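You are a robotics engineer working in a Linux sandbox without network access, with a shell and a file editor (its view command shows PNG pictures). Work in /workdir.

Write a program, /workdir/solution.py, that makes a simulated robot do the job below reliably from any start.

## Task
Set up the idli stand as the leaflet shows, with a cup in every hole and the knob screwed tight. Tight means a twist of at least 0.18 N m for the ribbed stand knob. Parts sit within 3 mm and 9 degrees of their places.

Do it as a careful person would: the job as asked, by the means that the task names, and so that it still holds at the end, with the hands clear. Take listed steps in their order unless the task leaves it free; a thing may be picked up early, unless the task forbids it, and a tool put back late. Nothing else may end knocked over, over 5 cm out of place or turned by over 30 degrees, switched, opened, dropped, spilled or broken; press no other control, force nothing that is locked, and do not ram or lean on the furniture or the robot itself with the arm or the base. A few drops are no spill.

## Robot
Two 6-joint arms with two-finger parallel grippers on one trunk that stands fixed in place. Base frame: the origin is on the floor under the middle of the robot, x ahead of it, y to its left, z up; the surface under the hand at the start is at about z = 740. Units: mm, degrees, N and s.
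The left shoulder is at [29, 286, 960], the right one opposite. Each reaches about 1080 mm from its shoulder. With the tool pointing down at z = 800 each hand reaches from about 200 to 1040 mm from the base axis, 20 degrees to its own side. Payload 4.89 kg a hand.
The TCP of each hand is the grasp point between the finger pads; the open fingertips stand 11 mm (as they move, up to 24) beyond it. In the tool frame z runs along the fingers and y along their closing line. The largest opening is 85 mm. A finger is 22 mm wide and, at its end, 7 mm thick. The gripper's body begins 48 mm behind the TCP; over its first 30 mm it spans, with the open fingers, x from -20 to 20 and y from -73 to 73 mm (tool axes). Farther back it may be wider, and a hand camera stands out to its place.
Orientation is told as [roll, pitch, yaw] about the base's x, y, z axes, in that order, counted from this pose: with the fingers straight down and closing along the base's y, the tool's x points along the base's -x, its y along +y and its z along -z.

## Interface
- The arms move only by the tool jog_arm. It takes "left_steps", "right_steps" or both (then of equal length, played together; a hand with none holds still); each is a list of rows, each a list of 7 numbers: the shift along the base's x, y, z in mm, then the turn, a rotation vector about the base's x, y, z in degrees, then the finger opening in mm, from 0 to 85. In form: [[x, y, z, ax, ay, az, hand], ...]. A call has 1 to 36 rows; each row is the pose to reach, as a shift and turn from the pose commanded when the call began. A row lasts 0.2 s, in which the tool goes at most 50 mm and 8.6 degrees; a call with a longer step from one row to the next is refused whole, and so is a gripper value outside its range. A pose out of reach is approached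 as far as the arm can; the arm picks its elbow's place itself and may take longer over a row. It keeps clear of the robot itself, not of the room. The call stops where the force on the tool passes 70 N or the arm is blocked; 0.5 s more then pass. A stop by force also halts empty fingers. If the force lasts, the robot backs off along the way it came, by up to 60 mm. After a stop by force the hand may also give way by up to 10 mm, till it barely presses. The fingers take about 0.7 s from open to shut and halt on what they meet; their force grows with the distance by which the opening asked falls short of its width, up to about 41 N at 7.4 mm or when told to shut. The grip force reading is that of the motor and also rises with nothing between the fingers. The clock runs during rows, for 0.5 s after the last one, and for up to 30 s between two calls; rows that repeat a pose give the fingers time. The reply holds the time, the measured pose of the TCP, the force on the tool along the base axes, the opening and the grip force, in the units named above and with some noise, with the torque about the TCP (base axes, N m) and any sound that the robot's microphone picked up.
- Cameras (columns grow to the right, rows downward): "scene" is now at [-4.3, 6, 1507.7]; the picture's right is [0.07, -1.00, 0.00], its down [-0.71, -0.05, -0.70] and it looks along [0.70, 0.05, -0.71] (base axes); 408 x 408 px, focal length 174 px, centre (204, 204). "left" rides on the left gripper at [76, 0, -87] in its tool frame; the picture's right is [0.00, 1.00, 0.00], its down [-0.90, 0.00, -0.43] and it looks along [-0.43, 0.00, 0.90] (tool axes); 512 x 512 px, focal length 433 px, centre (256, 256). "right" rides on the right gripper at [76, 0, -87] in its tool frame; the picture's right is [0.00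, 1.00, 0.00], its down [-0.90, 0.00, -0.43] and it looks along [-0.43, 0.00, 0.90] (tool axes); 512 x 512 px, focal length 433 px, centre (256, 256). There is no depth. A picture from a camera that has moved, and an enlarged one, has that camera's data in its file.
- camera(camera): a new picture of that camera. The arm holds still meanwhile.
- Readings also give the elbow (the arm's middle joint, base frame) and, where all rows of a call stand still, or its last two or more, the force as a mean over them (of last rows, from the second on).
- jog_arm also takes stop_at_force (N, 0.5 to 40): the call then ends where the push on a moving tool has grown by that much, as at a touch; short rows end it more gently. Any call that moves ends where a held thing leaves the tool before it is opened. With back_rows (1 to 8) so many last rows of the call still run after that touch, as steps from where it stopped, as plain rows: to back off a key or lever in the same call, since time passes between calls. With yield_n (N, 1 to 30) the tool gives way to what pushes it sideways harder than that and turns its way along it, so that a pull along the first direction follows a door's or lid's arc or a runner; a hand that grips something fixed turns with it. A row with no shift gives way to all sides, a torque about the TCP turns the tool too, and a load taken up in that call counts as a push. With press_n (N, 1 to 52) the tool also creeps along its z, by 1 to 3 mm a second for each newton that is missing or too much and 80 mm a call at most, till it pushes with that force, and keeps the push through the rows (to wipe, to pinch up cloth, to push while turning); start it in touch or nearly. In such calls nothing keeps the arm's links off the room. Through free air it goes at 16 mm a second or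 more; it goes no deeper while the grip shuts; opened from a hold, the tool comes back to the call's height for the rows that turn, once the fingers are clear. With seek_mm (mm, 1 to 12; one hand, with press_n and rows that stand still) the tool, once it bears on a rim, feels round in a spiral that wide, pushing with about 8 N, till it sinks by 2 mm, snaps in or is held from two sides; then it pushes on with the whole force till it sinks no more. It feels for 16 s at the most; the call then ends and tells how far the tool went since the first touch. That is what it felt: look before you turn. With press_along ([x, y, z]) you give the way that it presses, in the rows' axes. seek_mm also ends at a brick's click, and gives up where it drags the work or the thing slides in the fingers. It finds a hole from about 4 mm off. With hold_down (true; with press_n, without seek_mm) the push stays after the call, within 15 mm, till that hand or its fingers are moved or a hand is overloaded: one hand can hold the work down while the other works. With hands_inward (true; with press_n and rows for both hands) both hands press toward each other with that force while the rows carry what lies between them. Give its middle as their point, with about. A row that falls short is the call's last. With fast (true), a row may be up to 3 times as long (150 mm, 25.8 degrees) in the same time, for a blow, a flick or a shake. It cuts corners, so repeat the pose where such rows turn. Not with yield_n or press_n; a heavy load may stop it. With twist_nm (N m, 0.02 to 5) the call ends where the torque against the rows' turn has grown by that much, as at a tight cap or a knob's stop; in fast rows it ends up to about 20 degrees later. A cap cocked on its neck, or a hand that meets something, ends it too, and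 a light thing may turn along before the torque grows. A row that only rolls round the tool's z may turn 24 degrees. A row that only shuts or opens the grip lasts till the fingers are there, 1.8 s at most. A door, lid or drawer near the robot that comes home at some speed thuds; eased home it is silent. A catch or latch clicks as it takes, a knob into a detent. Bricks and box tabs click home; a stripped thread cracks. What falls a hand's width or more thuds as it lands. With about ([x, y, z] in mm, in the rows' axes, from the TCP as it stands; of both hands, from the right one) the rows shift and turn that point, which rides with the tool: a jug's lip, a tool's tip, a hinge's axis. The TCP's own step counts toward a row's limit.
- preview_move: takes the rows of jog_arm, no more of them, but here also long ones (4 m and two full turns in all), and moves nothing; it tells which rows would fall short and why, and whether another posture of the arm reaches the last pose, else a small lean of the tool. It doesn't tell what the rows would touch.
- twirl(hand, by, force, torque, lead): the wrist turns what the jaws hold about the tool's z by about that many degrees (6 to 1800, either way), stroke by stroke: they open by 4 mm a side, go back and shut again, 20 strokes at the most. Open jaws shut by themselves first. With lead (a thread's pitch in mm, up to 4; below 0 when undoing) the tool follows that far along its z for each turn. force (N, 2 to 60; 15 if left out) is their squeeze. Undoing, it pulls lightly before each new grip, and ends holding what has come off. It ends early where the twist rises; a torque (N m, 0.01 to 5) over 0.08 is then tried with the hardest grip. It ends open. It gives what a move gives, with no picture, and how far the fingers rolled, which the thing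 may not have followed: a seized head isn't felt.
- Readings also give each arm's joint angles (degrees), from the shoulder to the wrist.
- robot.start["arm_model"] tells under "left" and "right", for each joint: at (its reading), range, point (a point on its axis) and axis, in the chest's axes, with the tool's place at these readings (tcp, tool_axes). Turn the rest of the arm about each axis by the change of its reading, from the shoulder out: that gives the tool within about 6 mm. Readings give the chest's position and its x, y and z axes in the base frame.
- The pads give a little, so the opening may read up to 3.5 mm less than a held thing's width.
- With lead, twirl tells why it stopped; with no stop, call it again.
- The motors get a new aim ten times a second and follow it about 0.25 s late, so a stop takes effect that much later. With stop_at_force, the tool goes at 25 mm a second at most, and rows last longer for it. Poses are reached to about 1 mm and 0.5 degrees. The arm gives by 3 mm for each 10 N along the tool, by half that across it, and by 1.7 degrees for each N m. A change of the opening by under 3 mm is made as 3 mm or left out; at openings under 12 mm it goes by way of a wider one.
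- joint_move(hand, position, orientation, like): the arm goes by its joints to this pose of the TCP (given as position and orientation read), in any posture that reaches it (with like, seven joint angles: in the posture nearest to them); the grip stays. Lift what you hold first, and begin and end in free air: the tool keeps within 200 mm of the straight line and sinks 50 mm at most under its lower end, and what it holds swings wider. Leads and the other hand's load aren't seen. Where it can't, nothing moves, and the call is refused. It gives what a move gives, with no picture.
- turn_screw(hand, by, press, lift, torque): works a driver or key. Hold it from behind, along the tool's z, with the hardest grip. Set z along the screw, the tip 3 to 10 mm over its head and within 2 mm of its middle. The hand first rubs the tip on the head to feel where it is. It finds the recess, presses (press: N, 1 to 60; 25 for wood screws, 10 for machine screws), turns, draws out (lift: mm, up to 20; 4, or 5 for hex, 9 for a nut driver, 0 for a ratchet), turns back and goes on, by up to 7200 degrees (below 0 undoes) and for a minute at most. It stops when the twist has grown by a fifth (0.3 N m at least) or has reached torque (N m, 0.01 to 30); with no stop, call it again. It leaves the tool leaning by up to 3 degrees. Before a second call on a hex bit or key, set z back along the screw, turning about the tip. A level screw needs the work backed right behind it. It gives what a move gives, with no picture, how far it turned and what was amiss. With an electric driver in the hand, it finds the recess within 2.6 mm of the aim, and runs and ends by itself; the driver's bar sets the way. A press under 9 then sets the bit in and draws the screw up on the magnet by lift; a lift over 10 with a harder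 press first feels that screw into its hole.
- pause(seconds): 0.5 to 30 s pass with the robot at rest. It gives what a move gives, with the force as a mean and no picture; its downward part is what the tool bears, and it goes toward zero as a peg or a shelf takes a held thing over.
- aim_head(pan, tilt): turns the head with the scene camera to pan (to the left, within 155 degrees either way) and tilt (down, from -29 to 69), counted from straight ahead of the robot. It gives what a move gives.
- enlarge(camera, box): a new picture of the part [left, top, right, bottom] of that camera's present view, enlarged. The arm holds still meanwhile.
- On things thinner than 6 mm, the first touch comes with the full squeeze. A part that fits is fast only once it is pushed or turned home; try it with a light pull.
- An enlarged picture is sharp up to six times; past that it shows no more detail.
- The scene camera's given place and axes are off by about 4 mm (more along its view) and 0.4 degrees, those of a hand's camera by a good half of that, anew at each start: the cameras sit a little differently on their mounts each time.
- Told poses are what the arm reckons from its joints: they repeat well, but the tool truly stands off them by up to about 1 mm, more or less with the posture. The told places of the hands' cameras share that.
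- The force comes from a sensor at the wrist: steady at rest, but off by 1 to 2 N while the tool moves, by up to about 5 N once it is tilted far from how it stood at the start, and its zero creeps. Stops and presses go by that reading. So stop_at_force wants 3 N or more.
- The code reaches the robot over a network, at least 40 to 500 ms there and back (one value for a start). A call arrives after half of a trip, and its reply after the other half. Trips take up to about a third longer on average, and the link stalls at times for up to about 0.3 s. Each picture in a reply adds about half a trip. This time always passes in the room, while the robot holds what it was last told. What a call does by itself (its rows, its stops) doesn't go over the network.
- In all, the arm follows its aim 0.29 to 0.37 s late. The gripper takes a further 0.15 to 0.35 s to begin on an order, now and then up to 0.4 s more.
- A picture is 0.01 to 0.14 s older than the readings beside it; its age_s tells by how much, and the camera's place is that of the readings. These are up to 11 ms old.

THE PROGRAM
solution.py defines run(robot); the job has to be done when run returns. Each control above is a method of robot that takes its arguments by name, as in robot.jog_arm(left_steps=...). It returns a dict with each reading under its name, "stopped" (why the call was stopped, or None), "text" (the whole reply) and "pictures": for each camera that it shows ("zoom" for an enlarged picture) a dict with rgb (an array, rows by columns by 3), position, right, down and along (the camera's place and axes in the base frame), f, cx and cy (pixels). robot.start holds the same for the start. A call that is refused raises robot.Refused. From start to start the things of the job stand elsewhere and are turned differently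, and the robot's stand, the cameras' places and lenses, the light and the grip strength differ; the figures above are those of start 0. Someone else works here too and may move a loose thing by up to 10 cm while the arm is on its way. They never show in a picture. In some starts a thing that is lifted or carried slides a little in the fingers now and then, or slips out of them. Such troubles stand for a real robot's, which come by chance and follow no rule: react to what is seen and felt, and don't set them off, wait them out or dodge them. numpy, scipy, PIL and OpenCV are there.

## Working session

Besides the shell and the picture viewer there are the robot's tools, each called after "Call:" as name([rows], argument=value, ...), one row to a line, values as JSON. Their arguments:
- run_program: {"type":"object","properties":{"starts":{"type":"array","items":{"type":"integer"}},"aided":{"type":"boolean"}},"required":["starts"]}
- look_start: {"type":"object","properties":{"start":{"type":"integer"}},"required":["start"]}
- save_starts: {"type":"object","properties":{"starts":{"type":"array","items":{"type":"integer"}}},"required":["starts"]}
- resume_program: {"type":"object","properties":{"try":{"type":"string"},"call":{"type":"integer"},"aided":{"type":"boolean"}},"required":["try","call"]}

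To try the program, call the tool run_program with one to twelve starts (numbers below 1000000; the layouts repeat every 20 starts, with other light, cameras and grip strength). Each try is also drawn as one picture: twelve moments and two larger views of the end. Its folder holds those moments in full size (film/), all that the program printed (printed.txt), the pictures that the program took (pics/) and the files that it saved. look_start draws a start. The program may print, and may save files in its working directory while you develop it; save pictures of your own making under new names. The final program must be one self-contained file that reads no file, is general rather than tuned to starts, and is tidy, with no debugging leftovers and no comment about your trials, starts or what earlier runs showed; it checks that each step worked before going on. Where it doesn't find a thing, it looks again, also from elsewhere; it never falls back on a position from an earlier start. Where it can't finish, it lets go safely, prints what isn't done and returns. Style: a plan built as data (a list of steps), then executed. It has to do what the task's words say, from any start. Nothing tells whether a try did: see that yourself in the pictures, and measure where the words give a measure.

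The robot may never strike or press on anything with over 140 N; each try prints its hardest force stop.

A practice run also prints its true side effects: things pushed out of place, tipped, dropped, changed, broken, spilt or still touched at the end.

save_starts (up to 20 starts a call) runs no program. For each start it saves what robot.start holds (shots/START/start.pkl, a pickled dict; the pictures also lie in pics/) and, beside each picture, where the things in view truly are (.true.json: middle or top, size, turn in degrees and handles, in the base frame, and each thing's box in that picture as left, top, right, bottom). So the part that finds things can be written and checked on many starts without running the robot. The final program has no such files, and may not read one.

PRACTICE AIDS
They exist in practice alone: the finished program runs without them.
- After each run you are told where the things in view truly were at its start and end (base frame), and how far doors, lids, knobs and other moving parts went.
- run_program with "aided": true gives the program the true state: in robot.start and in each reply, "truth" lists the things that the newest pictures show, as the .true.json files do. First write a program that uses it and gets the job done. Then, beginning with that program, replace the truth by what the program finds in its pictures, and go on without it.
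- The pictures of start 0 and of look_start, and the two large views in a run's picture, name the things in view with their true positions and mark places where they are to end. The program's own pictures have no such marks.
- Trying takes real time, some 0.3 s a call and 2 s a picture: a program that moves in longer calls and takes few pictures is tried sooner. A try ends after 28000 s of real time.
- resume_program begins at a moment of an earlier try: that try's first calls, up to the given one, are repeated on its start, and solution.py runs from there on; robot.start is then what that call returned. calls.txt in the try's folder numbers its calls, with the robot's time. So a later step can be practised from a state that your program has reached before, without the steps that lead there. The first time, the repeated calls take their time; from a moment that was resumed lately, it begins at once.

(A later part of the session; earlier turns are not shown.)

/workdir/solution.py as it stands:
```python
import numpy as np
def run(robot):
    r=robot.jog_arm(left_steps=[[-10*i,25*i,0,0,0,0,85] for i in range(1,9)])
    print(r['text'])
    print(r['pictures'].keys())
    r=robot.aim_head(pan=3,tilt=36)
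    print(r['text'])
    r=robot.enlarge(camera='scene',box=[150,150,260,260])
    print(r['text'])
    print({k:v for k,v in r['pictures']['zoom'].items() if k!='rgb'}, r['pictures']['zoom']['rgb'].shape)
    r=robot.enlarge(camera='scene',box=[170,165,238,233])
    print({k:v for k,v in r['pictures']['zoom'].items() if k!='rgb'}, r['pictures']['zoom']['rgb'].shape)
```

View /workdir/view/a.png

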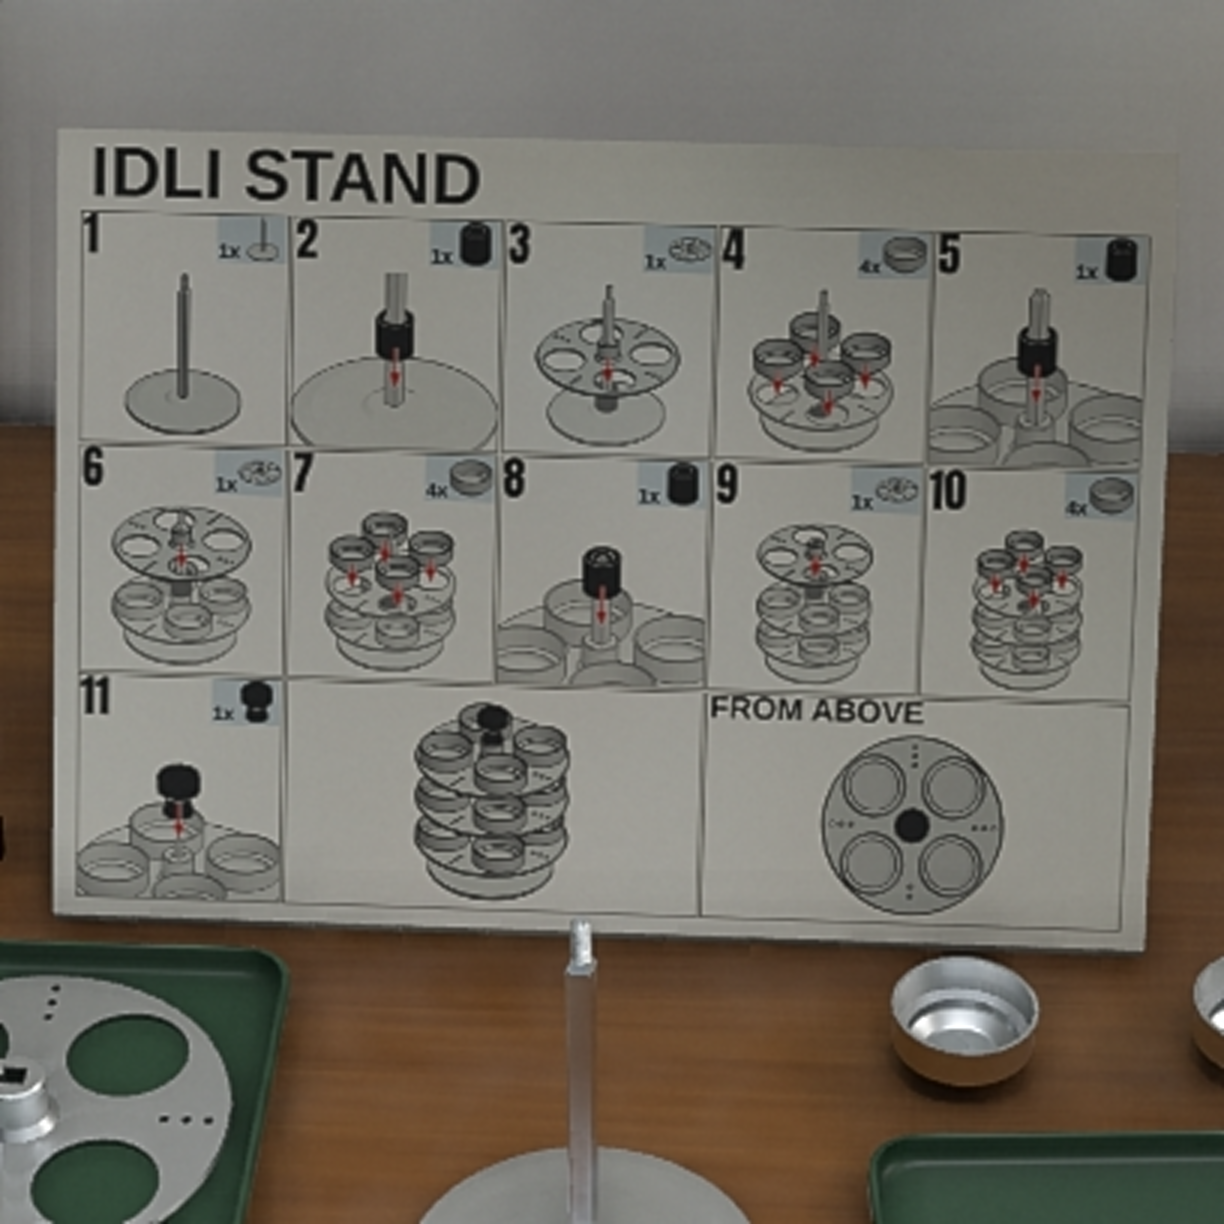

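View /workdir/runs/003_start0/film.png

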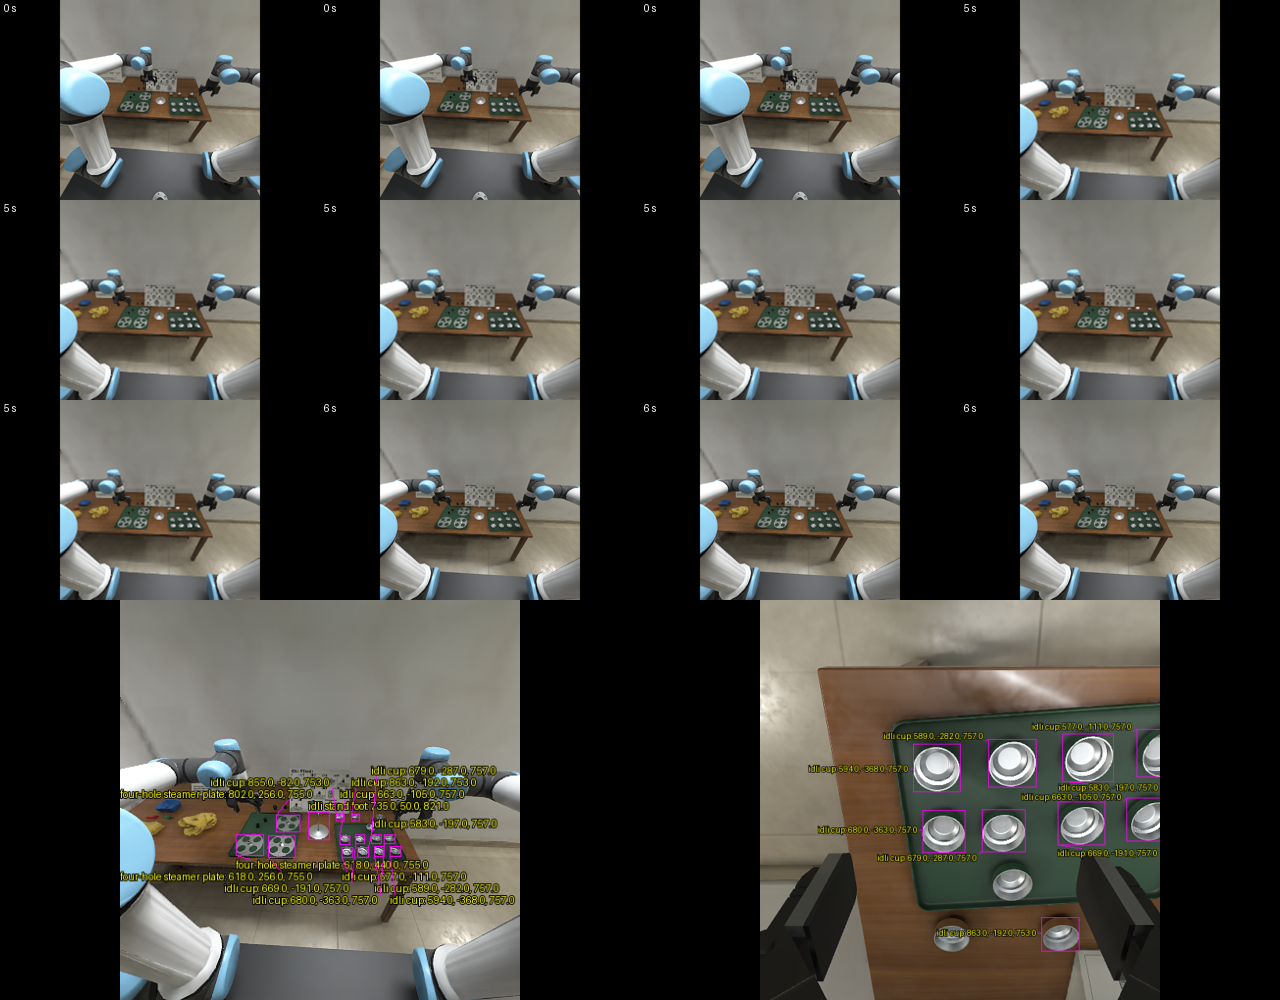

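```bash
cd /workdir; mkdir -p dev; cat > dev/base0.py <<'E'
import numpy as np, cv2, pickle
from scipy.spatial.transform import Rotation as Rot
R0=np.diag([-1.,1.,-1.])
def rz(a): return Rot.from_euler('z',a,degrees=True).as_matrix()
def ry(a): return Rot.from_euler('y',a,degrees=True).as_matrix()
def att(yaw,pitch=0): return rz(yaw)@ry(pitch)@R0
class B:
    def __init__(s,robot):
        s.r=robot; s.last=robot.start; s.w={h:s.last[h+'_width'] for h in('left','right')}; s.truth=None
    def up(s,r):
        if 'left_position' in r: s.last=r
        if 'truth' in r: s.truth=r['truth']
        return r
    def pos(s,h): return np.array(s.last[h+'_position'])
    def R(s,h): return Rot.from_euler('xyz',s.last[h+'_orientation'],degrees=True).as_matrix()@R0
    def go(s,h,p=None,R=None,w=None,step=35,hold=0,**kw):
        p=s.pos(h) if p is None else np.array(p,float); R=s.R(h) if R is None else R
        if w is not None: s.w[h]=w
        d=p-s.pos(h); rv=Rot.from_matrix(R@s.R(h).T).as_rotvec(degrees=True)
        n=max(1,int(np.ceil(max(np.linalg.norm(d)/step,np.linalg.norm(rv)/8))))
        rows=[[*(d*min(1,i/n)),*(rv*min(1,i/n)),min(85,s.w[h])] for i in range(1,n+1+hold)]
        r=s.up(s.r.jog_arm(**{h+'_steps':[[float(x) for x in q] for q in rows]},**kw))
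        if r['stopped']: print('STOP',r['stopped'])
        return r
    def cam(s,h): return s.up(s.r.camera(camera=h))['pictures'][h]
    def zoom(s,h,P,half):
        c=s.last_cam(h); v=np.array(P)-c[0]
        u=256+433*v@c[1]/(v@c[3]); w=256+433*v@c[2]/(v@c[3])
        u=np.clip(u,half,512-half); w=np.clip(w,half,512-half)
        return s.up(s.r.enlarge(camera=h,box=[int(u-half),int(w-half),int(u-half)+2*half,int(w-half)+2*half]))['pictures']['zoom']
    def last_cam(s,h):
        R=s.R(h); return s.pos(h)+R@[76,0,-87],R@[0,1,0],R@[-.902,0,-.431],R@[-.431,0,.902]
    def view(s,h,P,yaw,pitch,dist):
        R=att(yaw,pitch); a=R@[-.431,0,.902]
        return s.go(h,np.array(P)-a*dist-R@[76,0,-87],R)
    def show(s,h):
        L=s.last; print(h,L['time_s'],L[h+'_position'],L[h+'_orientation'],'F',L[h+'_force'],'M',L[h+'_moment'],'w',L[h+'_width'],'g',L[h+'_grip_force'])
E
cat dev/base0.py > solution.py; cat >> solution.py <<'E'
def run(robot):
    b=B(robot)
    b.view('left',[900,380,750],0,0,300); b.cam('left')
    for t in b.truth['things'] if isinstance(b.truth,dict) else b.truth:
        if 'cup' not in t['name']: print(t)
    T=b.truth['things'] if isinstance(b.truth,dict) else b.truth
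    kn=[t for t in T if 'knob' in t['name']]
    b.view('left',[810,405,756],0,-25,200); b.zoom('left',[810,405,756],45)
    b.view('left',[810,405,756],0,25.5,200); b.zoom('left',[810,405,756],45)
    if kn:
        k=kn[0]['centre']
        b.go('left',b.pos('left')+[0,0,50])
        b.view('left',k,0,-28,260); b.zoom('left',k,45)
        b.view('left',k,0,0,200); b.zoom('left',k,55)
    b.view('left',[618,256,755],0,25.5,220); b.zoom('left',[618,256,755],170); b.zoom('left',[618,256,766],45)
    b.view('left',[618,256,755],0,-28,260); b.zoom('left',[618,256,755],45)
    b.go('left',b.pos('left')+[0,0,150])
    b.view('left',[735,50,890],0,-45,220); b.zoom('left',[735,50,890],45); b.cam('left')
    b.view('left',[735,50,890],0,0,220); b.zoom('left',[735,50,890],45)
    b.view('right',[594,-368,757],0,-28,260); b.zoom('right',[594,-368,757],60)
    b.view('right',[594,-368,757],0,25.5,200); b.zoom('right',[594,-368,757],70)
    b.view('left',[735,50,790],0,-30,330); b.zoom('left',[735,50,800],140)
E
```

```text
(no output)
```

Call:
run_program(starts=[0], aided=true)

```text
start 0: the program ran to its end; ended at 34 s after 23 calls; force stops 0; side effects: none; picture: runs/004_start0/film.png
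truly, at the start (base frame, mm): idli stand foot middle [735.0, 50.0, 821.0], turned -12.0 degrees; black spacer middle [810.0, 405.0, 756.0], turned 90.0 degrees; four-hole steamer plate middle [618.0, 440.0, 755.0], turned -90.0 degrees; idli cup middle [577.0, -111.0, 757.0], turned -86.0 degrees; idli cup middle [583.0, -197.0, 757.0], turned -86.0 degrees; idli cup middle [589.0, -282.0, 757.0], turned -86.0 degrees; idli cup middle [594.0, -368.0, 757.0], turned -86.0 degrees; four-hole steamer plate middle [618.0, 256.0, 755.0], turned -90.0 degrees; idli cup middle [663.0, -105.0, 757.0], turned -86.0 degrees; idli cup middle [669.0, -191.0, 757.0], turned -86.0 degrees; idli cup middle [863.0, -192.0, 753.0], turned -153.0 degrees; idli cup middle [680.0, -363.0, 757.0], turned -86.0 degrees; black spacer middle [956.0, 305.0, 752.0], turned 63.0 degrees; four-hole steamer plate middle [802.0, 256.0, 755.0], turned -90.0 degrees; idli cup middle [855.0, -82.0, 753.0], turned 56.0 degrees; idli cup middle [679.0, -287.0, 757.0], turned 43.0 degrees
truly, at the end (base frame, mm): idli stand foot middle [735.0, 50.0, 821.0], turned -12.0 degrees; four-hole steamer plate middle [618.0, 440.0, 755.0], turned -90.0 degrees; idli cup middle [577.0, -111.0, 757.0], turned -86.0 degrees; idli cup middle [583.0, -197.0, 757.0], turned -86.0 degrees; idli cup middle [589.0, -282.0, 757.0], turned -86.0 degrees; idli cup middle [594.0, -368.0, 757.0], turned -86.0 degrees; four-hole steamer plate middle [618.0, 256.0, 755.0], turned -90.0 degrees; idli cup middle [663.0, -105.0, 757.0], turned -86.0 degrees; idli cup middle [669.0, -191.0, 757.0], turned -86.0 degrees; idli cup middle [863.0, -192.0, 753.0], turned -153.0 degrees; idli cup middle [680.0, -363.0, 757.0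], turned -86.0 degrees; black spacer middle [956.0, 305.0, 752.0], turned 63.0 degrees; four-hole steamer plate middle [802.0, 256.0, 755.0], turned -90.0 degrees; idli cup middle [855.0, -82.0, 753.0], turned 56.0 degrees; idli cup middle [679.0, -287.0, 757.0], turned 43.0 degrees; idli cup middle [760.0, -271.0, 757.0], turned -86.0 degrees
{'name': 'idli stand foot', 'centre': [735.0, 50.0, 821.0], 'size': [124.0, 124.0, 163.0], 'yaw': -12.0, 'tilt': 0, 'foot_top_z': [740.0, 903.0]}
{'name': 'black spacer', 'centre': [810.0, 405.0, 756.0], 'size': [23.0, 23.0, 24.0], 'yaw': 90.0, 'tilt': 0, 'foot_top_z': [744.0, 768.0]}
{'name': 'four-hole steamer plate', 'centre': [618.0, 440.0, 755.0], 'size': [152.0, 152.0, 22.0], 'yaw': -90.0, 'tilt': 0, 'foot_top_z': [744.0, 766.0]}
{'name': 'black spacer', 'centre': [755.0, 437.0, 756.0], 'size': [23.0, 23.0, 24.0], 'yaw': -113.0, 'tilt': 0, 'foot_top_z': [744.0, 768.0]}
{'name': 'four-hole steamer plate', 'centre': [618.0, 256.0, 755.0], 'size': [152.0, 152.0, 22.0], 'yaw': -90.0, 'tilt': 0, 'foot_top_z': [744.0, 766.0]}
{'name': 'black spacer', 'centre': [956.0, 305.0, 752.0], 'size': [23.0, 23.0, 24.0], 'yaw': 63.0, 'tilt': 0, 'foot_top_z': [740.0, 764.0]}
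{'name': 'four-hole steamer plate', 'centre': [802.0, 256.0, 755.0], 'size': [152.0, 152.0, 22.0], 'yaw': -90.0, 'tilt': 0, 'foot_top_z': [744.0, 766.0]}
```

```bash
cd /workdir; cat > dev/mont.py <<'E'
import sys,cv2,numpy as np,os
# mont.py out cols size files...
out,cols,size=sys.argv[1],int(sys.argv[2]),int(sys.argv[3])
ims=[]
for f in sys.argv[4:]:
    im=cv2.imread(f); im=cv2.resize(im,(size,size),interpolation=cv2.INTER_AREA if im.shape[0]>size else cv2.INTER_CUBIC)
    cv2.putText(im,os.path.basename(f)[:-4],(3,14),0,0.5,(0,255,255),1); ims.append(im)
while len(ims)%cols: ims.append(np.zeros_like(ims[0]))
cv2.imwrite(out,np.vstack([np.hstack(ims[i:i+cols]) for i in range(0,len(ims),cols)]))
E
ls runs/004_start0/pics/*.png; python3 dev/mont.py view/a.jpg 4 480 $(ls runs/004_start0/pics/*.png | tail -n +4)
```

```text
runs/004_start0/pics/000_left.png
runs/004_start0/pics/000_right.png
runs/004_start0/pics/000_scene.png
runs/004_start0/pics/002_left.png
runs/004_start0/pics/005_zoom.png
runs/004_start0/pics/007_zoom.png
runs/004_start0/pics/010_zoom.png
runs/004_start0/pics/011_zoom.png
runs/004_start0/pics/013_zoom.png
runs/004_start0/pics/017_zoom.png
runs/004_start0/pics/018_left.png
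runs/004_start0/pics/021_zoom.png
runs/004_start0/pics/023_zoom.png
runs/004_start0/pics/026_zoom.png
runs/004_start0/pics/028_zoom.png
```

View /workdir/view/a.jpg

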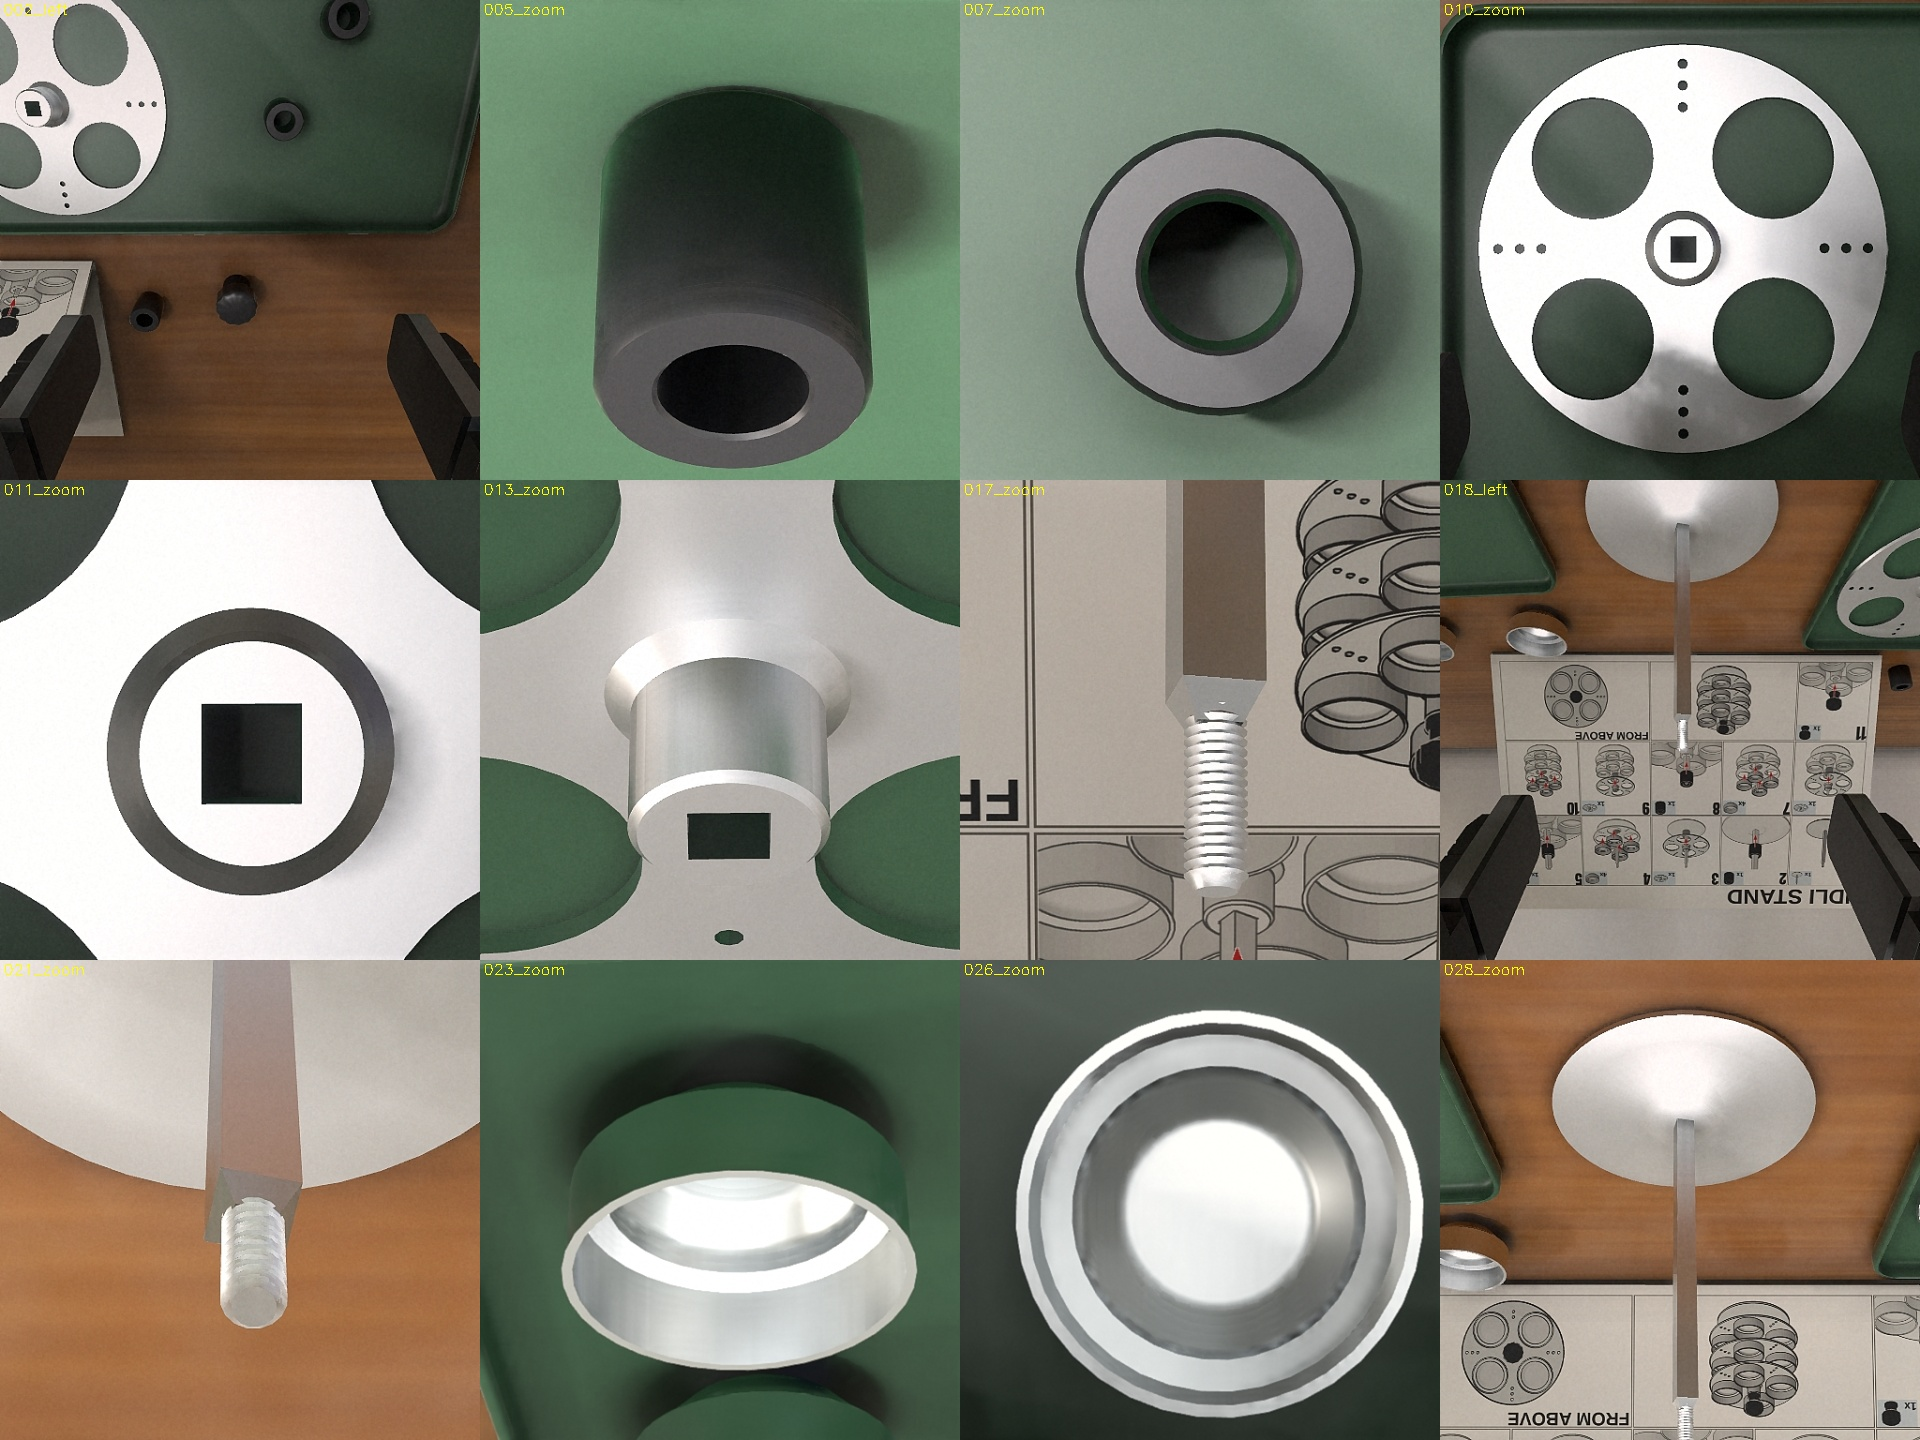

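```bash
cd /workdir; cat > dev/geo.py <<'E'
import json,cv2,numpy as np
def load(f):
    d=json.load(open(f[:-4]+'.json')); d={k:(np.array(v,float) if isinstance(v,list) else v) for k,v in d.items()}
    d['rgb']=cv2.imread(f)[:,:,::-1].copy(); return d
def ray(p,u,v): return p['along']+p['right']*(u-p['cx'])/p['f']+p['down']*(v-p['cy'])/p['f']
def onz(p,u,v,z):
    r=ray(p,u,v); return p['position']+r*(z-p['position'][2])/r[2]
def onplane(p,u,v,P,n):
    r=ray(p,u,v); n=np.array(n,float); return p['position']+r*((np.array(P)-p['position'])@n)/(r@n)
E
python3 -c "
import sys; sys.path.insert(0,'dev')
from geo import *
p=load('runs/004_start0/pics/002_left.png'); k=512/480
print(onz(p,236*k,305*k,772),onz(p,236*k,290*k,755),onz(p,146*k,319*k,764), onz(p,95*k,262*k,740))
"
cat dev/base0.py > solution.py; cat >> solution.py <<'E'
def run(robot):
    b=B(robot)
    k=[940,376,757]
    b.view('left',k,0,-28,260); b.zoom('left',k,55)
    b.view('left',k,-60,-28,260); b.zoom('left',k,55)
    b.view('left',k,0,0,200); b.zoom('left',k,60)
    b.go('left',[650,150,1000],att(0))
    # cup
    b.go('right',[594,-368,830],att(0),66)
    b.go('right',[594,-368,775],step=15)
    b.go('right',w=0,hold=3); b.show('right')
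    b.go('right',[594,-368,900]); b.show('right'); b.cam('right')
    b.go('right',[600,-180,1000]); b.show('right')
    b.view('left',[600,-180,1000],-90,-64.5,400); b.show('left'); b.cam('left'); b.zoom('left',[600,-180,990],45); b.zoom('left',[580,-180,1060],130)
    b.go('right',[600,-180,1000],att(90)); b.show('right'); b.zoom('left',[600,-180,1060],130)
    b.go('right',[600,-180,1000],att(-90)); b.show('right'); b.zoom('left',[600,-180,1060],130)
    b.view('left',[600,-180,1000],-90,-90,400); b.zoom('left',[600,-180,990],45);b.zoom('left',[600,-180,1060],130)
    b.go('right',[594,-368,900],att(0))
    b.go('right',[594,-368,776]); b.go('right',w=66,hold=3); b.go('right',[594,-368,1000])
    b.view('left',[950,200,820],-80,-45,450); b.cam('left')
E
```

```text
[943.13657498 376.94075897 772.        ] [941.05869936 376.78410968 755.        ] [961.82948668 307.52989254 764.        ] [925.12080418 266.06860046 740.        ]
```

Call:
run_program(starts=[0], aided=true)

```text
start 0: the program ran to its end; ended at 60 s after 30 calls; force stops 0; side effects: none; picture: runs/005_start0/film.png
truly, at the start (base frame, mm): idli stand foot middle [735.0, 50.0, 821.0], turned -12.0 degrees; black spacer middle [810.0, 405.0, 756.0], turned 90.0 degrees; four-hole steamer plate middle [618.0, 440.0, 755.0], turned -90.0 degrees; idli cup middle [577.0, -111.0, 757.0], turned -86.0 degrees; idli cup middle [583.0, -197.0, 757.0], turned -86.0 degrees; idli cup middle [589.0, -282.0, 757.0], turned -86.0 degrees; idli cup middle [594.0, -368.0, 757.0], turned -86.0 degrees; four-hole steamer plate middle [618.0, 256.0, 755.0], turned -90.0 degrees; idli cup middle [663.0, -105.0, 757.0], turned -86.0 degrees; idli cup middle [669.0, -191.0, 757.0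], turned -86.0 degrees; idli cup middle [863.0, -192.0, 753.0], turned -153.0 degrees; idli cup middle [680.0, -363.0, 757.0], turned -86.0 degrees; black spacer middle [956.0, 305.0, 752.0], turned 63.0 degrees; four-hole steamer plate middle [802.0, 256.0, 755.0], turned -90.0 degrees; idli cup middle [855.0, -82.0, 753.0], turned 56.0 degrees; idli cup middle [679.0, -287.0, 757.0], turned 43.0 degrees
truly, at the end (base frame, mm): idli stand foot middle [735.0, 50.0, 821.0], turned -12.0 degrees; black spacer middle [810.0, 405.0, 756.0], turned 90.0 degrees; four-hole steamer plate middle [618.0, 440.0, 755.0], turned -90.0 degrees; idli cup middle [577.0, -111.0, 757.0], turned -86.0 degrees; idli cup middle [583.0, -197.0, 757.0], turned -86.0 degrees; idli cup middle [589.0, -282.0, 757.0], turned -86.0 degrees; idli cup middle [595.0, -367.0, 757.0], turned -86.0 degrees; four-hole steamer plate middle [618.0, 256.0, 755.0], turned -90.0 degrees; idli cup middle [663.0, -105.0, 757.0], turned -86.0 degrees; idli cup middle [669.0, -191.0, 757.0], turned -86.0 degrees; idli cup middle [863.0, -192.0, 753.0], turned -153.0 degrees; idli cup middle [680.0, -363.0, 757.0], turned -86.0 degrees; black spacer middle [956.0, 305.0, 752.0], turned 63.0 degrees; four-hole steamer plate middle [802.0, 256.0, 755.0], turned -90.0 degrees; idli cup middle [855.0, -82.0, 753.0], turned 56.0 degrees; idli cup middle [679.0, -287.0, 757.0], turned 43.0 degrees
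right 20.7 [593.4, -367.6, 774.5] [0.0, 0.0, 0.0] F [0.0, 0.4, 0.0] M [-0.04, -0.01, 0.03] w 52.1 g 40.6
right 22.5 [594.1, -368.1, 900.3] [0.0, 0.0, 0.0] F [-0.1, -0.2, -0.5] M [0.03, -0.01, -0.02] w 52.1 g 40.8
right 25.6 [600.0, -179.5, 999.9] [0.0, 0.0, 0.0] F [0.2, -0.7, 0.6] M [0.12, 0.01, 0.01] w 52.1 g 41.2
left 29.5 [600.7, 108.5, 1031.5] [-0.1, -64.5, -90.0] F [0.0, 0.0, -0.3] M [-0.03, 0.03, 0.04] w 85.1 g 0.1
right 34.8 [600.2, -179.9, 999.4] [0.1, 0.0, 89.8] F [-0.4, -0.2, -0.5] M [0.05, -0.07, 0.0] w 52.1 g 40.3
right 41.1 [600.1, -179.8, 999.9] [-0.1, 0.0, -89.8] F [0.1, 0.1, 0.1] M [0.0, -0.01, 0.01] w 52.1 g 40.4
```

```bash
cd /workdir; python3 dev/mont.py view/a.jpg 4 480 $(ls runs/005_start0/pics/*.png | tail -n +4)
```

```text
(no output)
```

View /workdir/view/a.jpg

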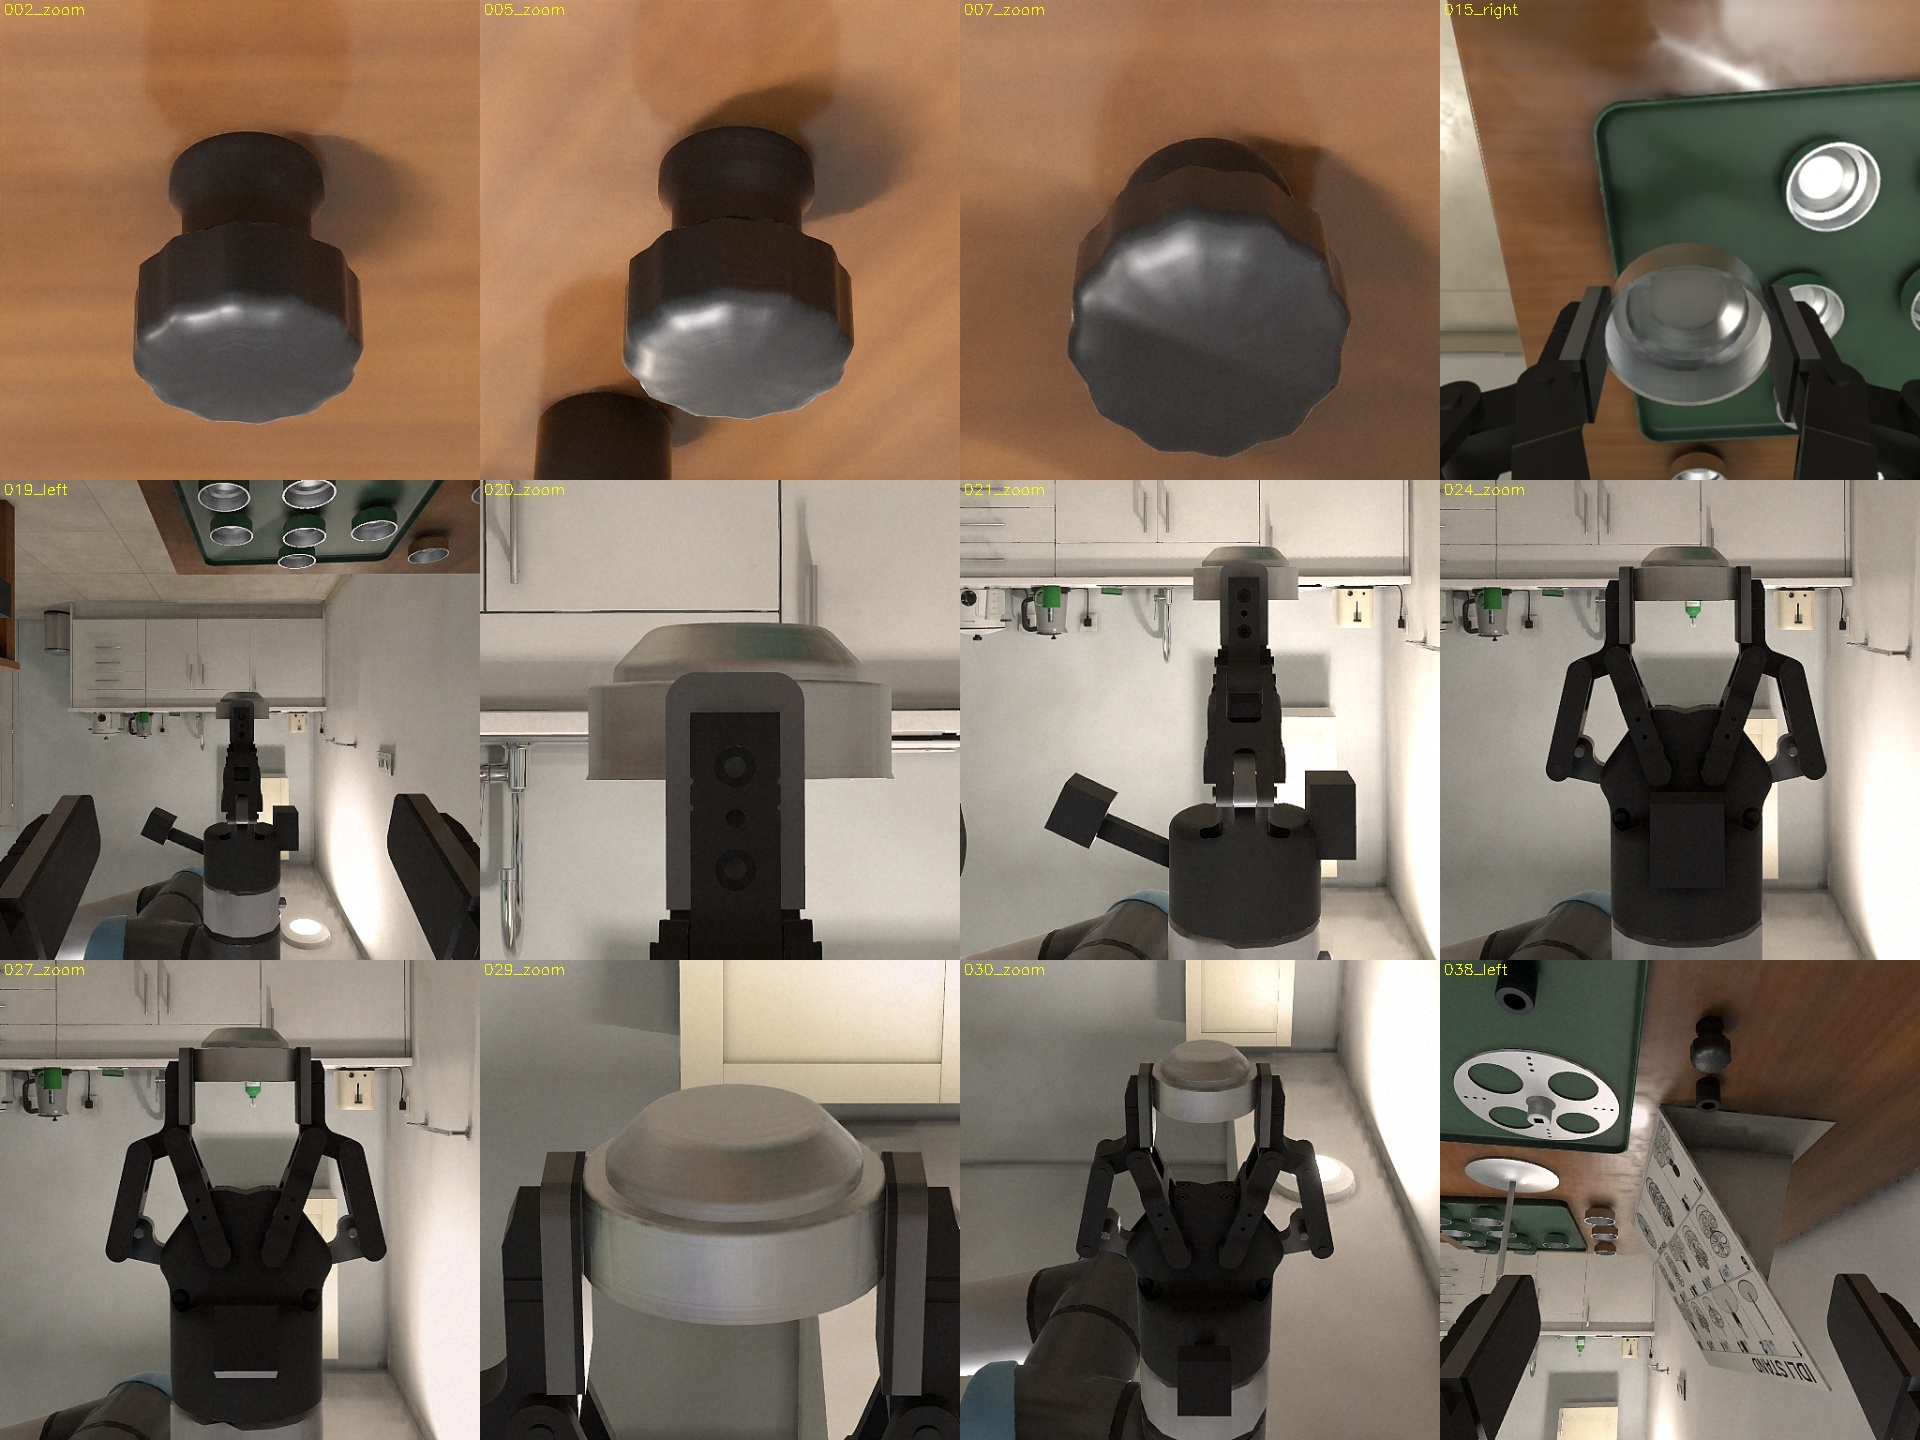

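```bash
cd /workdir; cat dev/base0.py > solution.py; cat >> solution.py <<'E'
def things(b,name):
    T=b.truth['things'] if isinstance(b.truth,dict) else b.truth
    return [t for t in T if name in t['name']]
def tell(b,name,near,r=60):
    for t in things(b,name):
        if np.hypot(t['centre'][0]-near[0],t['centre'][1]-near[1])<r: print('   T',t['name'],t['centre'],t['yaw'],t['tilt'],t['foot_top_z'])
def G(b,h,P,R,d=15,**kw): return b.go(h,np.array(P)-R[:,2]*d,R,**kw)
def extra(r): 
    for l in r['text'].split('\n'):
        if not l.startswith(('left_','right_','time','chest','head','left joints','right joints','truth')): print('   >',l[:300])
def run(robot):
    b=B(robot); h='left'; S=np.array([735.,50]); z0=750
    sp=[(810,405,744),(755,437,744),(956,305,740)]; pl=[(618,256),(802,256),(618,440)]
    for k in range(3):
        x,y,z=sp[k]; R=att(-10 if k else -30,-37)
        G(b,h,[*(b.pos(h)[:2]),960],R)
        G(b,h,[x,y,z+90],R,w=45); b.cam(h); G(b,h,[x,y,z+15],R,step=20); b.go(h,w=0,hold=2); b.show(h)
        G(b,h,[x,y,940],R); R=att(-12,-37); G(b,h,[*S,930],R); G(b,h,[*S,930],R); b.cam(h); tell(b,'spacer',S)
        extra(G(b,h,[*S,z0+46*k+15-4],R,step=10,stop_at_force=6)); b.show(h)
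        extra(b.go(h,w=40,hold=2)); b.go(h,b.pos(h)-R[:,2]*40); b.cam(h); tell(b,'spacer',S); tell(b,'foot',S)
        b.go(h,[*b.pos(h)[:2],980])
        x,y=pl[k]; R=att(0,-37)
        G(b,h,[x,y,960],R); G(b,h,[x,y,744+90],R,w=45); b.cam(h); G(b,h,[x,y,744+19],R,step=20); b.go(h,w=0,hold=2); b.show(h)
        G(b,h,[x,y,990],R); R=att(-12,-37); G(b,h,[*S,1000],R); b.cam(h); G(b,h,[*S,930],R); G(b,h,[*S,930],R); b.cam(h); tell(b,'plate',S)
        extra(G(b,h,[*S,z0+46*k+24+19-4],R,step=10,stop_at_force=6)); b.show(h)
        extra(b.go(h,w=40,hold=2)); b.go(h,b.pos(h)-R[:,2]*40); b.cam(h); tell(b,'plate',S); tell(b,'foot',S)
        b.go(h,[*b.pos(h)[:2],980])
    R=att(0); G(b,h,[941,377,980],R); G(b,h,[941,377,830],R,w=50); b.cam(h); b.go(h,[941,377,740+19+23],step=15);b.go(h,w=0,hold=2); b.show(h)
    b.go(h,[941,377,1000]); b.go(h,[*S,965]); b.go(h,[*S,965]); b.cam(h)
E
```

```text
(no output)
```

Call:
run_program(starts=[0], aided=true)

```text
start 0: the program ran to its end; ended at 194 s after 99 calls; force stops 0; side effects: id knob is still touched; picture: runs/006_start0/film.png
truly, at the start (base frame, mm): idli stand foot middle [735.0, 50.0, 821.0], turned -12.0 degrees; black spacer middle [810.0, 405.0, 756.0], turned 90.0 degrees; four-hole steamer plate middle [618.0, 440.0, 755.0], turned -90.0 degrees; idli cup middle [577.0, -111.0, 757.0], turned -86.0 degrees; idli cup middle [583.0, -197.0, 757.0], turned -86.0 degrees; idli cup middle [589.0, -282.0, 757.0], turned -86.0 degrees; idli cup middle [594.0, -368.0, 757.0], turned -86.0 degrees; four-hole steamer plate middle [618.0, 256.0, 755.0], turned -90.0 degrees; idli cup middle [663.0, -105.0, 757.0], turned -86.0 degrees; idli cup middle [669.0, -191.0, 757.0], turned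 -86.0 degrees; idli cup middle [863.0, -192.0, 753.0], turned -153.0 degrees; idli cup middle [680.0, -363.0, 757.0], turned -86.0 degrees; black spacer middle [956.0, 305.0, 752.0], turned 63.0 degrees; four-hole steamer plate middle [802.0, 256.0, 755.0], turned -90.0 degrees; idli cup middle [855.0, -82.0, 753.0], turned 56.0 degrees; idli cup middle [679.0, -287.0, 757.0], turned 43.0 degrees
truly, at the end (base frame, mm): idli stand foot middle [735.0, 50.0, 821.0], turned -12.0 degrees; four-hole steamer plate middle [735.0, 50.0, 879.0], turned -102.0 degrees; idli cup middle [577.0, -111.0, 757.0], turned -86.0 degrees; idli cup middle [583.0, -197.0, 757.0], turned -86.0 degrees; idli cup middle [589.0, -282.0, 757.0], turned -86.0 degrees; idli cup middle [594.0, -368.0, 757.0], turned -86.0 degrees; four-hole steamer plate middle [735.0, 50.0, 787.0], turned -102.0 degrees; idli cup middle [663.0, -105.0, 757.0], turned -86.0 degrees; idli cup middle [669.0, -191.0, 757.0], turned -86.0 degrees; idli cup middle [863.0, -192.0, 753.0], turned -153.0 degrees; idli cup middle [680.0, -363.0, 757.0], turned -86.0 degrees; four-hole steamer plate middle [735.0, 50.0, 833.0], turned -102.0 degrees; idli cup middle [855.0, -82.0, 753.0], turned 56.0 degrees; idli cup middle [679.0, -287.0, 757.0], turned 43.0 degrees; idli cup middle [760.0, -271.0, 757.0], turned -86.0 degrees; idli cup middle [864.0, -355.0, 753.0], turned 178.0 degrees
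he tool changed by as much as was asked; the commanded pose now lies on the row's line, as far along as the tool got
   > stopped in row 10 (left hand): the force on the tool changed by as much as was asked; the commanded pose now lies on the row's line, as far along as the tool got
left 116.1 [727.0, 51.9, 853.7] [-0.2, -37.0, -11.8] F [0.3, 0.6, 1.0] M [-0.07, 0.08, -0.05] w 20.8 g 40.7
   T four-hole steamer plate [735.0, 50.0, 787.0] -102.0 0 [776.0, 798.0]
   T four-hole steamer plate [735.0, 50.0, 833.0] -102.0 0 [822.0, 844.0]
   T idli stand foot [735.0, 50.0, 821.0] -12.0 0 [740.0, 903.0]
left 131.2 [946.7, 306.3, 766.9] [0.6, -37.0, -10.3] F [-0.1, -0.2, 0.4] M [0.0, 0.04, 0.0] w 22.8 g 41.2
   T black spacer [736.0, 49.0, 927.0] 61.0 1 [915.0, 939.0]
STOP stopped in row 5 (left hand): the force on the tool changed by as much as was asked; the commanded pose now lies on the row's line, as far along as the tool got
   > stopped in row 5 (left hand): the force on the tool changed by as much as was asked; the commanded pose now lies on the row's line, as far along as the tool got
left 141.0 [726.2, 51.5, 909.6] [-0.2, -36.8, -12.0] F [-0.1, 0.3, 0.2] M [-0.06, 0.03, -0.07] w 22.8 g 40.7
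   T black spacer [735.0, 51.0, 856.0] 72.0 0 [844.0, 868.0]
   T idli stand foot [735.0, 50.0, 821.0] -12.0 0 [740.0, 903.0]
left 156.9 [609.1, 439.9, 774.4] [0.1, -36.7, -0.5] F [-0.3, 0.4, 1.1] M [-0.07, 0.07, -0.05] w 20.8 g 41.0
   T four-hole steamer plate [735.0, 50.0, 922.0] -101.0 1 [910.0, 934.0]
   T four-hole steamer plate [735.0, 50.0, 787.0] -102.0 0 [776.0, 798.0]
   T four-hole steamer plate [735.0, 50.0, 833.0] -102.0 0 [822.0, 844.0]
STOP stopped in row 5 (left hand): the force on the tool changed by as much as was asked; the commanded pose now lies on the row's line, as far along as the tool got
   > stopped in row 5 (left hand): the force on the tool changed by as much as was asked; the commanded pose now lies on the row's line, as far along as the tool got
left 170.0 [726.2, 52.0, 898.8] [0.2, -37.1, -12.3] F [0.1, 0.3, 1.7] M [-0.07, 0.1, -0.06] w 20.8 g 40.6
   T four-hole steamer plate [735.0, 50.0, 879.0] -102.0 0 [868.0, 890.0]
   T four-hole steamer plate [735.0, 50.0, 787.0] -102.0 0 [776.0, 798.0]
   T four-hole steamer plate [735.0, 50.0, 833.0] -102.0 0 [822.0, 844.0]
   T idli stand foot [735.0, 50.0, 821.0] -12.0 0 [740.0, 903.0]
left 186.4 [941.1, 376.7, 782.3] [0.2, 0.5, 0.1] F [-0.4, -0.1, 0.2] M [0.02, -0.05, -0.01] w 29.7 g 41.2
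```

```bash
cd /workdir; cut -c1-150 runs/006_start0/printed.txt | grep -v '>' | head -30; python3 dev/mont.py view/a.jpg 5 380 $(ls runs/006_start0/pics/*.png | tail -n +4 | sed -n '1,7p;13,17p;20,23p'); tail -5 runs/006_start0/calls.txt
```

```text
left 10.0 [802.8, 409.4, 771.2] [0.2, -37.0, -30.0] F [0.4, -0.1, 0.8] M [0.02, 0.09, -0.03] w 22.8 g 40.8
   T black spacer [734.0, 50.0, 927.0] 109.0 2 [914.0, 939.0]
STOP stopped in row 17 (left hand): the force on the tool changed by as much as was asked; the commanded pose now lies on the row's line, as far along
left 25.6 [727.2, 52.1, 779.5] [0.1, -37.1, -12.0] F [0.5, 0.0, 2.1] M [-0.04, 0.06, -0.03] w 22.8 g 41.7
   T black spacer [735.0, 51.0, 764.0] 109.0 0 [752.0, 776.0]
   T idli stand foot [735.0, 50.0, 821.0] -12.0 0 [740.0, 903.0]
left 40.7 [608.5, 255.7, 774.4] [0.2, -36.9, 0.2] F [-0.2, 0.1, 0.9] M [-0.02, 0.05, -0.07] w 20.8 g 40.8
   T four-hole steamer plate [735.0, 50.0, 923.0] -102.0 0 [911.0, 934.0]
STOP stopped in row 15 (left hand): the force on the tool changed by as much as was asked; the commanded pose now lies on the row's line, as far along
left 57.1 [726.5, 52.1, 806.5] [0.0, -37.0, -12.0] F [0.1, 0.3, 0.8] M [-0.06, 0.01, -0.06] w 20.8 g 41.0
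   T four-hole steamer plate [735.0, 50.0, 787.0] -102.0 0 [776.0, 798.0]
   T idli stand foot [735.0, 50.0, 821.0] -12.0 0 [740.0, 903.0]
left 73.0 [745.7, 438.9, 771.3] [0.0, -37.0, -10.4] F [0.2, 0.4, 0.8] M [-0.06, 0.12, -0.09] w 22.4 g 40.6
   T black spacer [735.0, 51.0, 927.0] -115.0 0 [915.0, 939.0]
STOP stopped in row 13 (left hand): the force on the tool changed by as much as was asked; the commanded pose now lies on the row's line, as far along
left 86.7 [726.7, 51.6, 825.5] [0.0, -36.9, -12.0] F [0.4, 0.2, 2.2] M [-0.06, 0.1, -0.07] w 22.4 g 41.8
   T black spacer [735.0, 50.0, 810.0] -115.0 0 [798.0, 822.0]
   T idli stand foot [735.0, 50.0, 821.0] -12.0 0 [740.0, 903.0]
left 101.9 [793.2, 255.4, 775.6] [-0.4, -37.1, 0.1] F [0.1, 0.0, 0.6] M [-0.01, 0.03, -0.07] w 20.8 g 41.0
   T four-hole steamer plate [735.0, 50.0, 787.0] -102.0 0 [776.0, 798.0]
   T four-hole steamer plate [734.0, 51.0, 921.0] -102.0 0 [909.0, 933.0]
STOP stopped in row 10 (left hand): the force on the tool changed by as much as was asked; the commanded pose now lies on the row's line, as far along
left 116.1 [727.0, 51.9, 853.7] [-0.2, -37.0, -11.8] F [0.3, 0.6, 1.0] M [-0.07, 0.08, -0.05] w 20.8 g 40.7
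   T four-hole steamer plate [735.0, 50.0, 787.0] -102.0 0 [776.0, 798.0]
   T four-hole steamer plate [735.0, 50.0, 833.0] -102.0 0 [822.0, 844.0]
   T idli stand foot [735.0, 50.0, 821.0] -12.0 0 [740.0, 903.0]
left 131.2 [946.7, 306.3, 766.9] [0.6, -37.0, -10.3] F [-0.1, -0.2, 0.4] M [0.0, 0.04, 0.0] w 22.8 g 41.2
   T black spacer [736.0, 49.0, 927.0] 61.0 1 [915.0, 939.0]
STOP stopped in row 5 (left hand): the force on the tool changed by as much as was asked; the commanded pose now lies on the row's line, as far along 
left 141.0 [726.2, 51.5, 909.6] [-0.2, -36.8, -12.0] F [-0.1, 0.3, 0.2] M [-0.06, 0.03, -0.07] w 22.8 g 40.7
95 186.4 s jog_arm
96 188.8 s jog_arm
97 192.4 s jog_arm
98 193.7 s jog_arm
99 194.1 s camera
```

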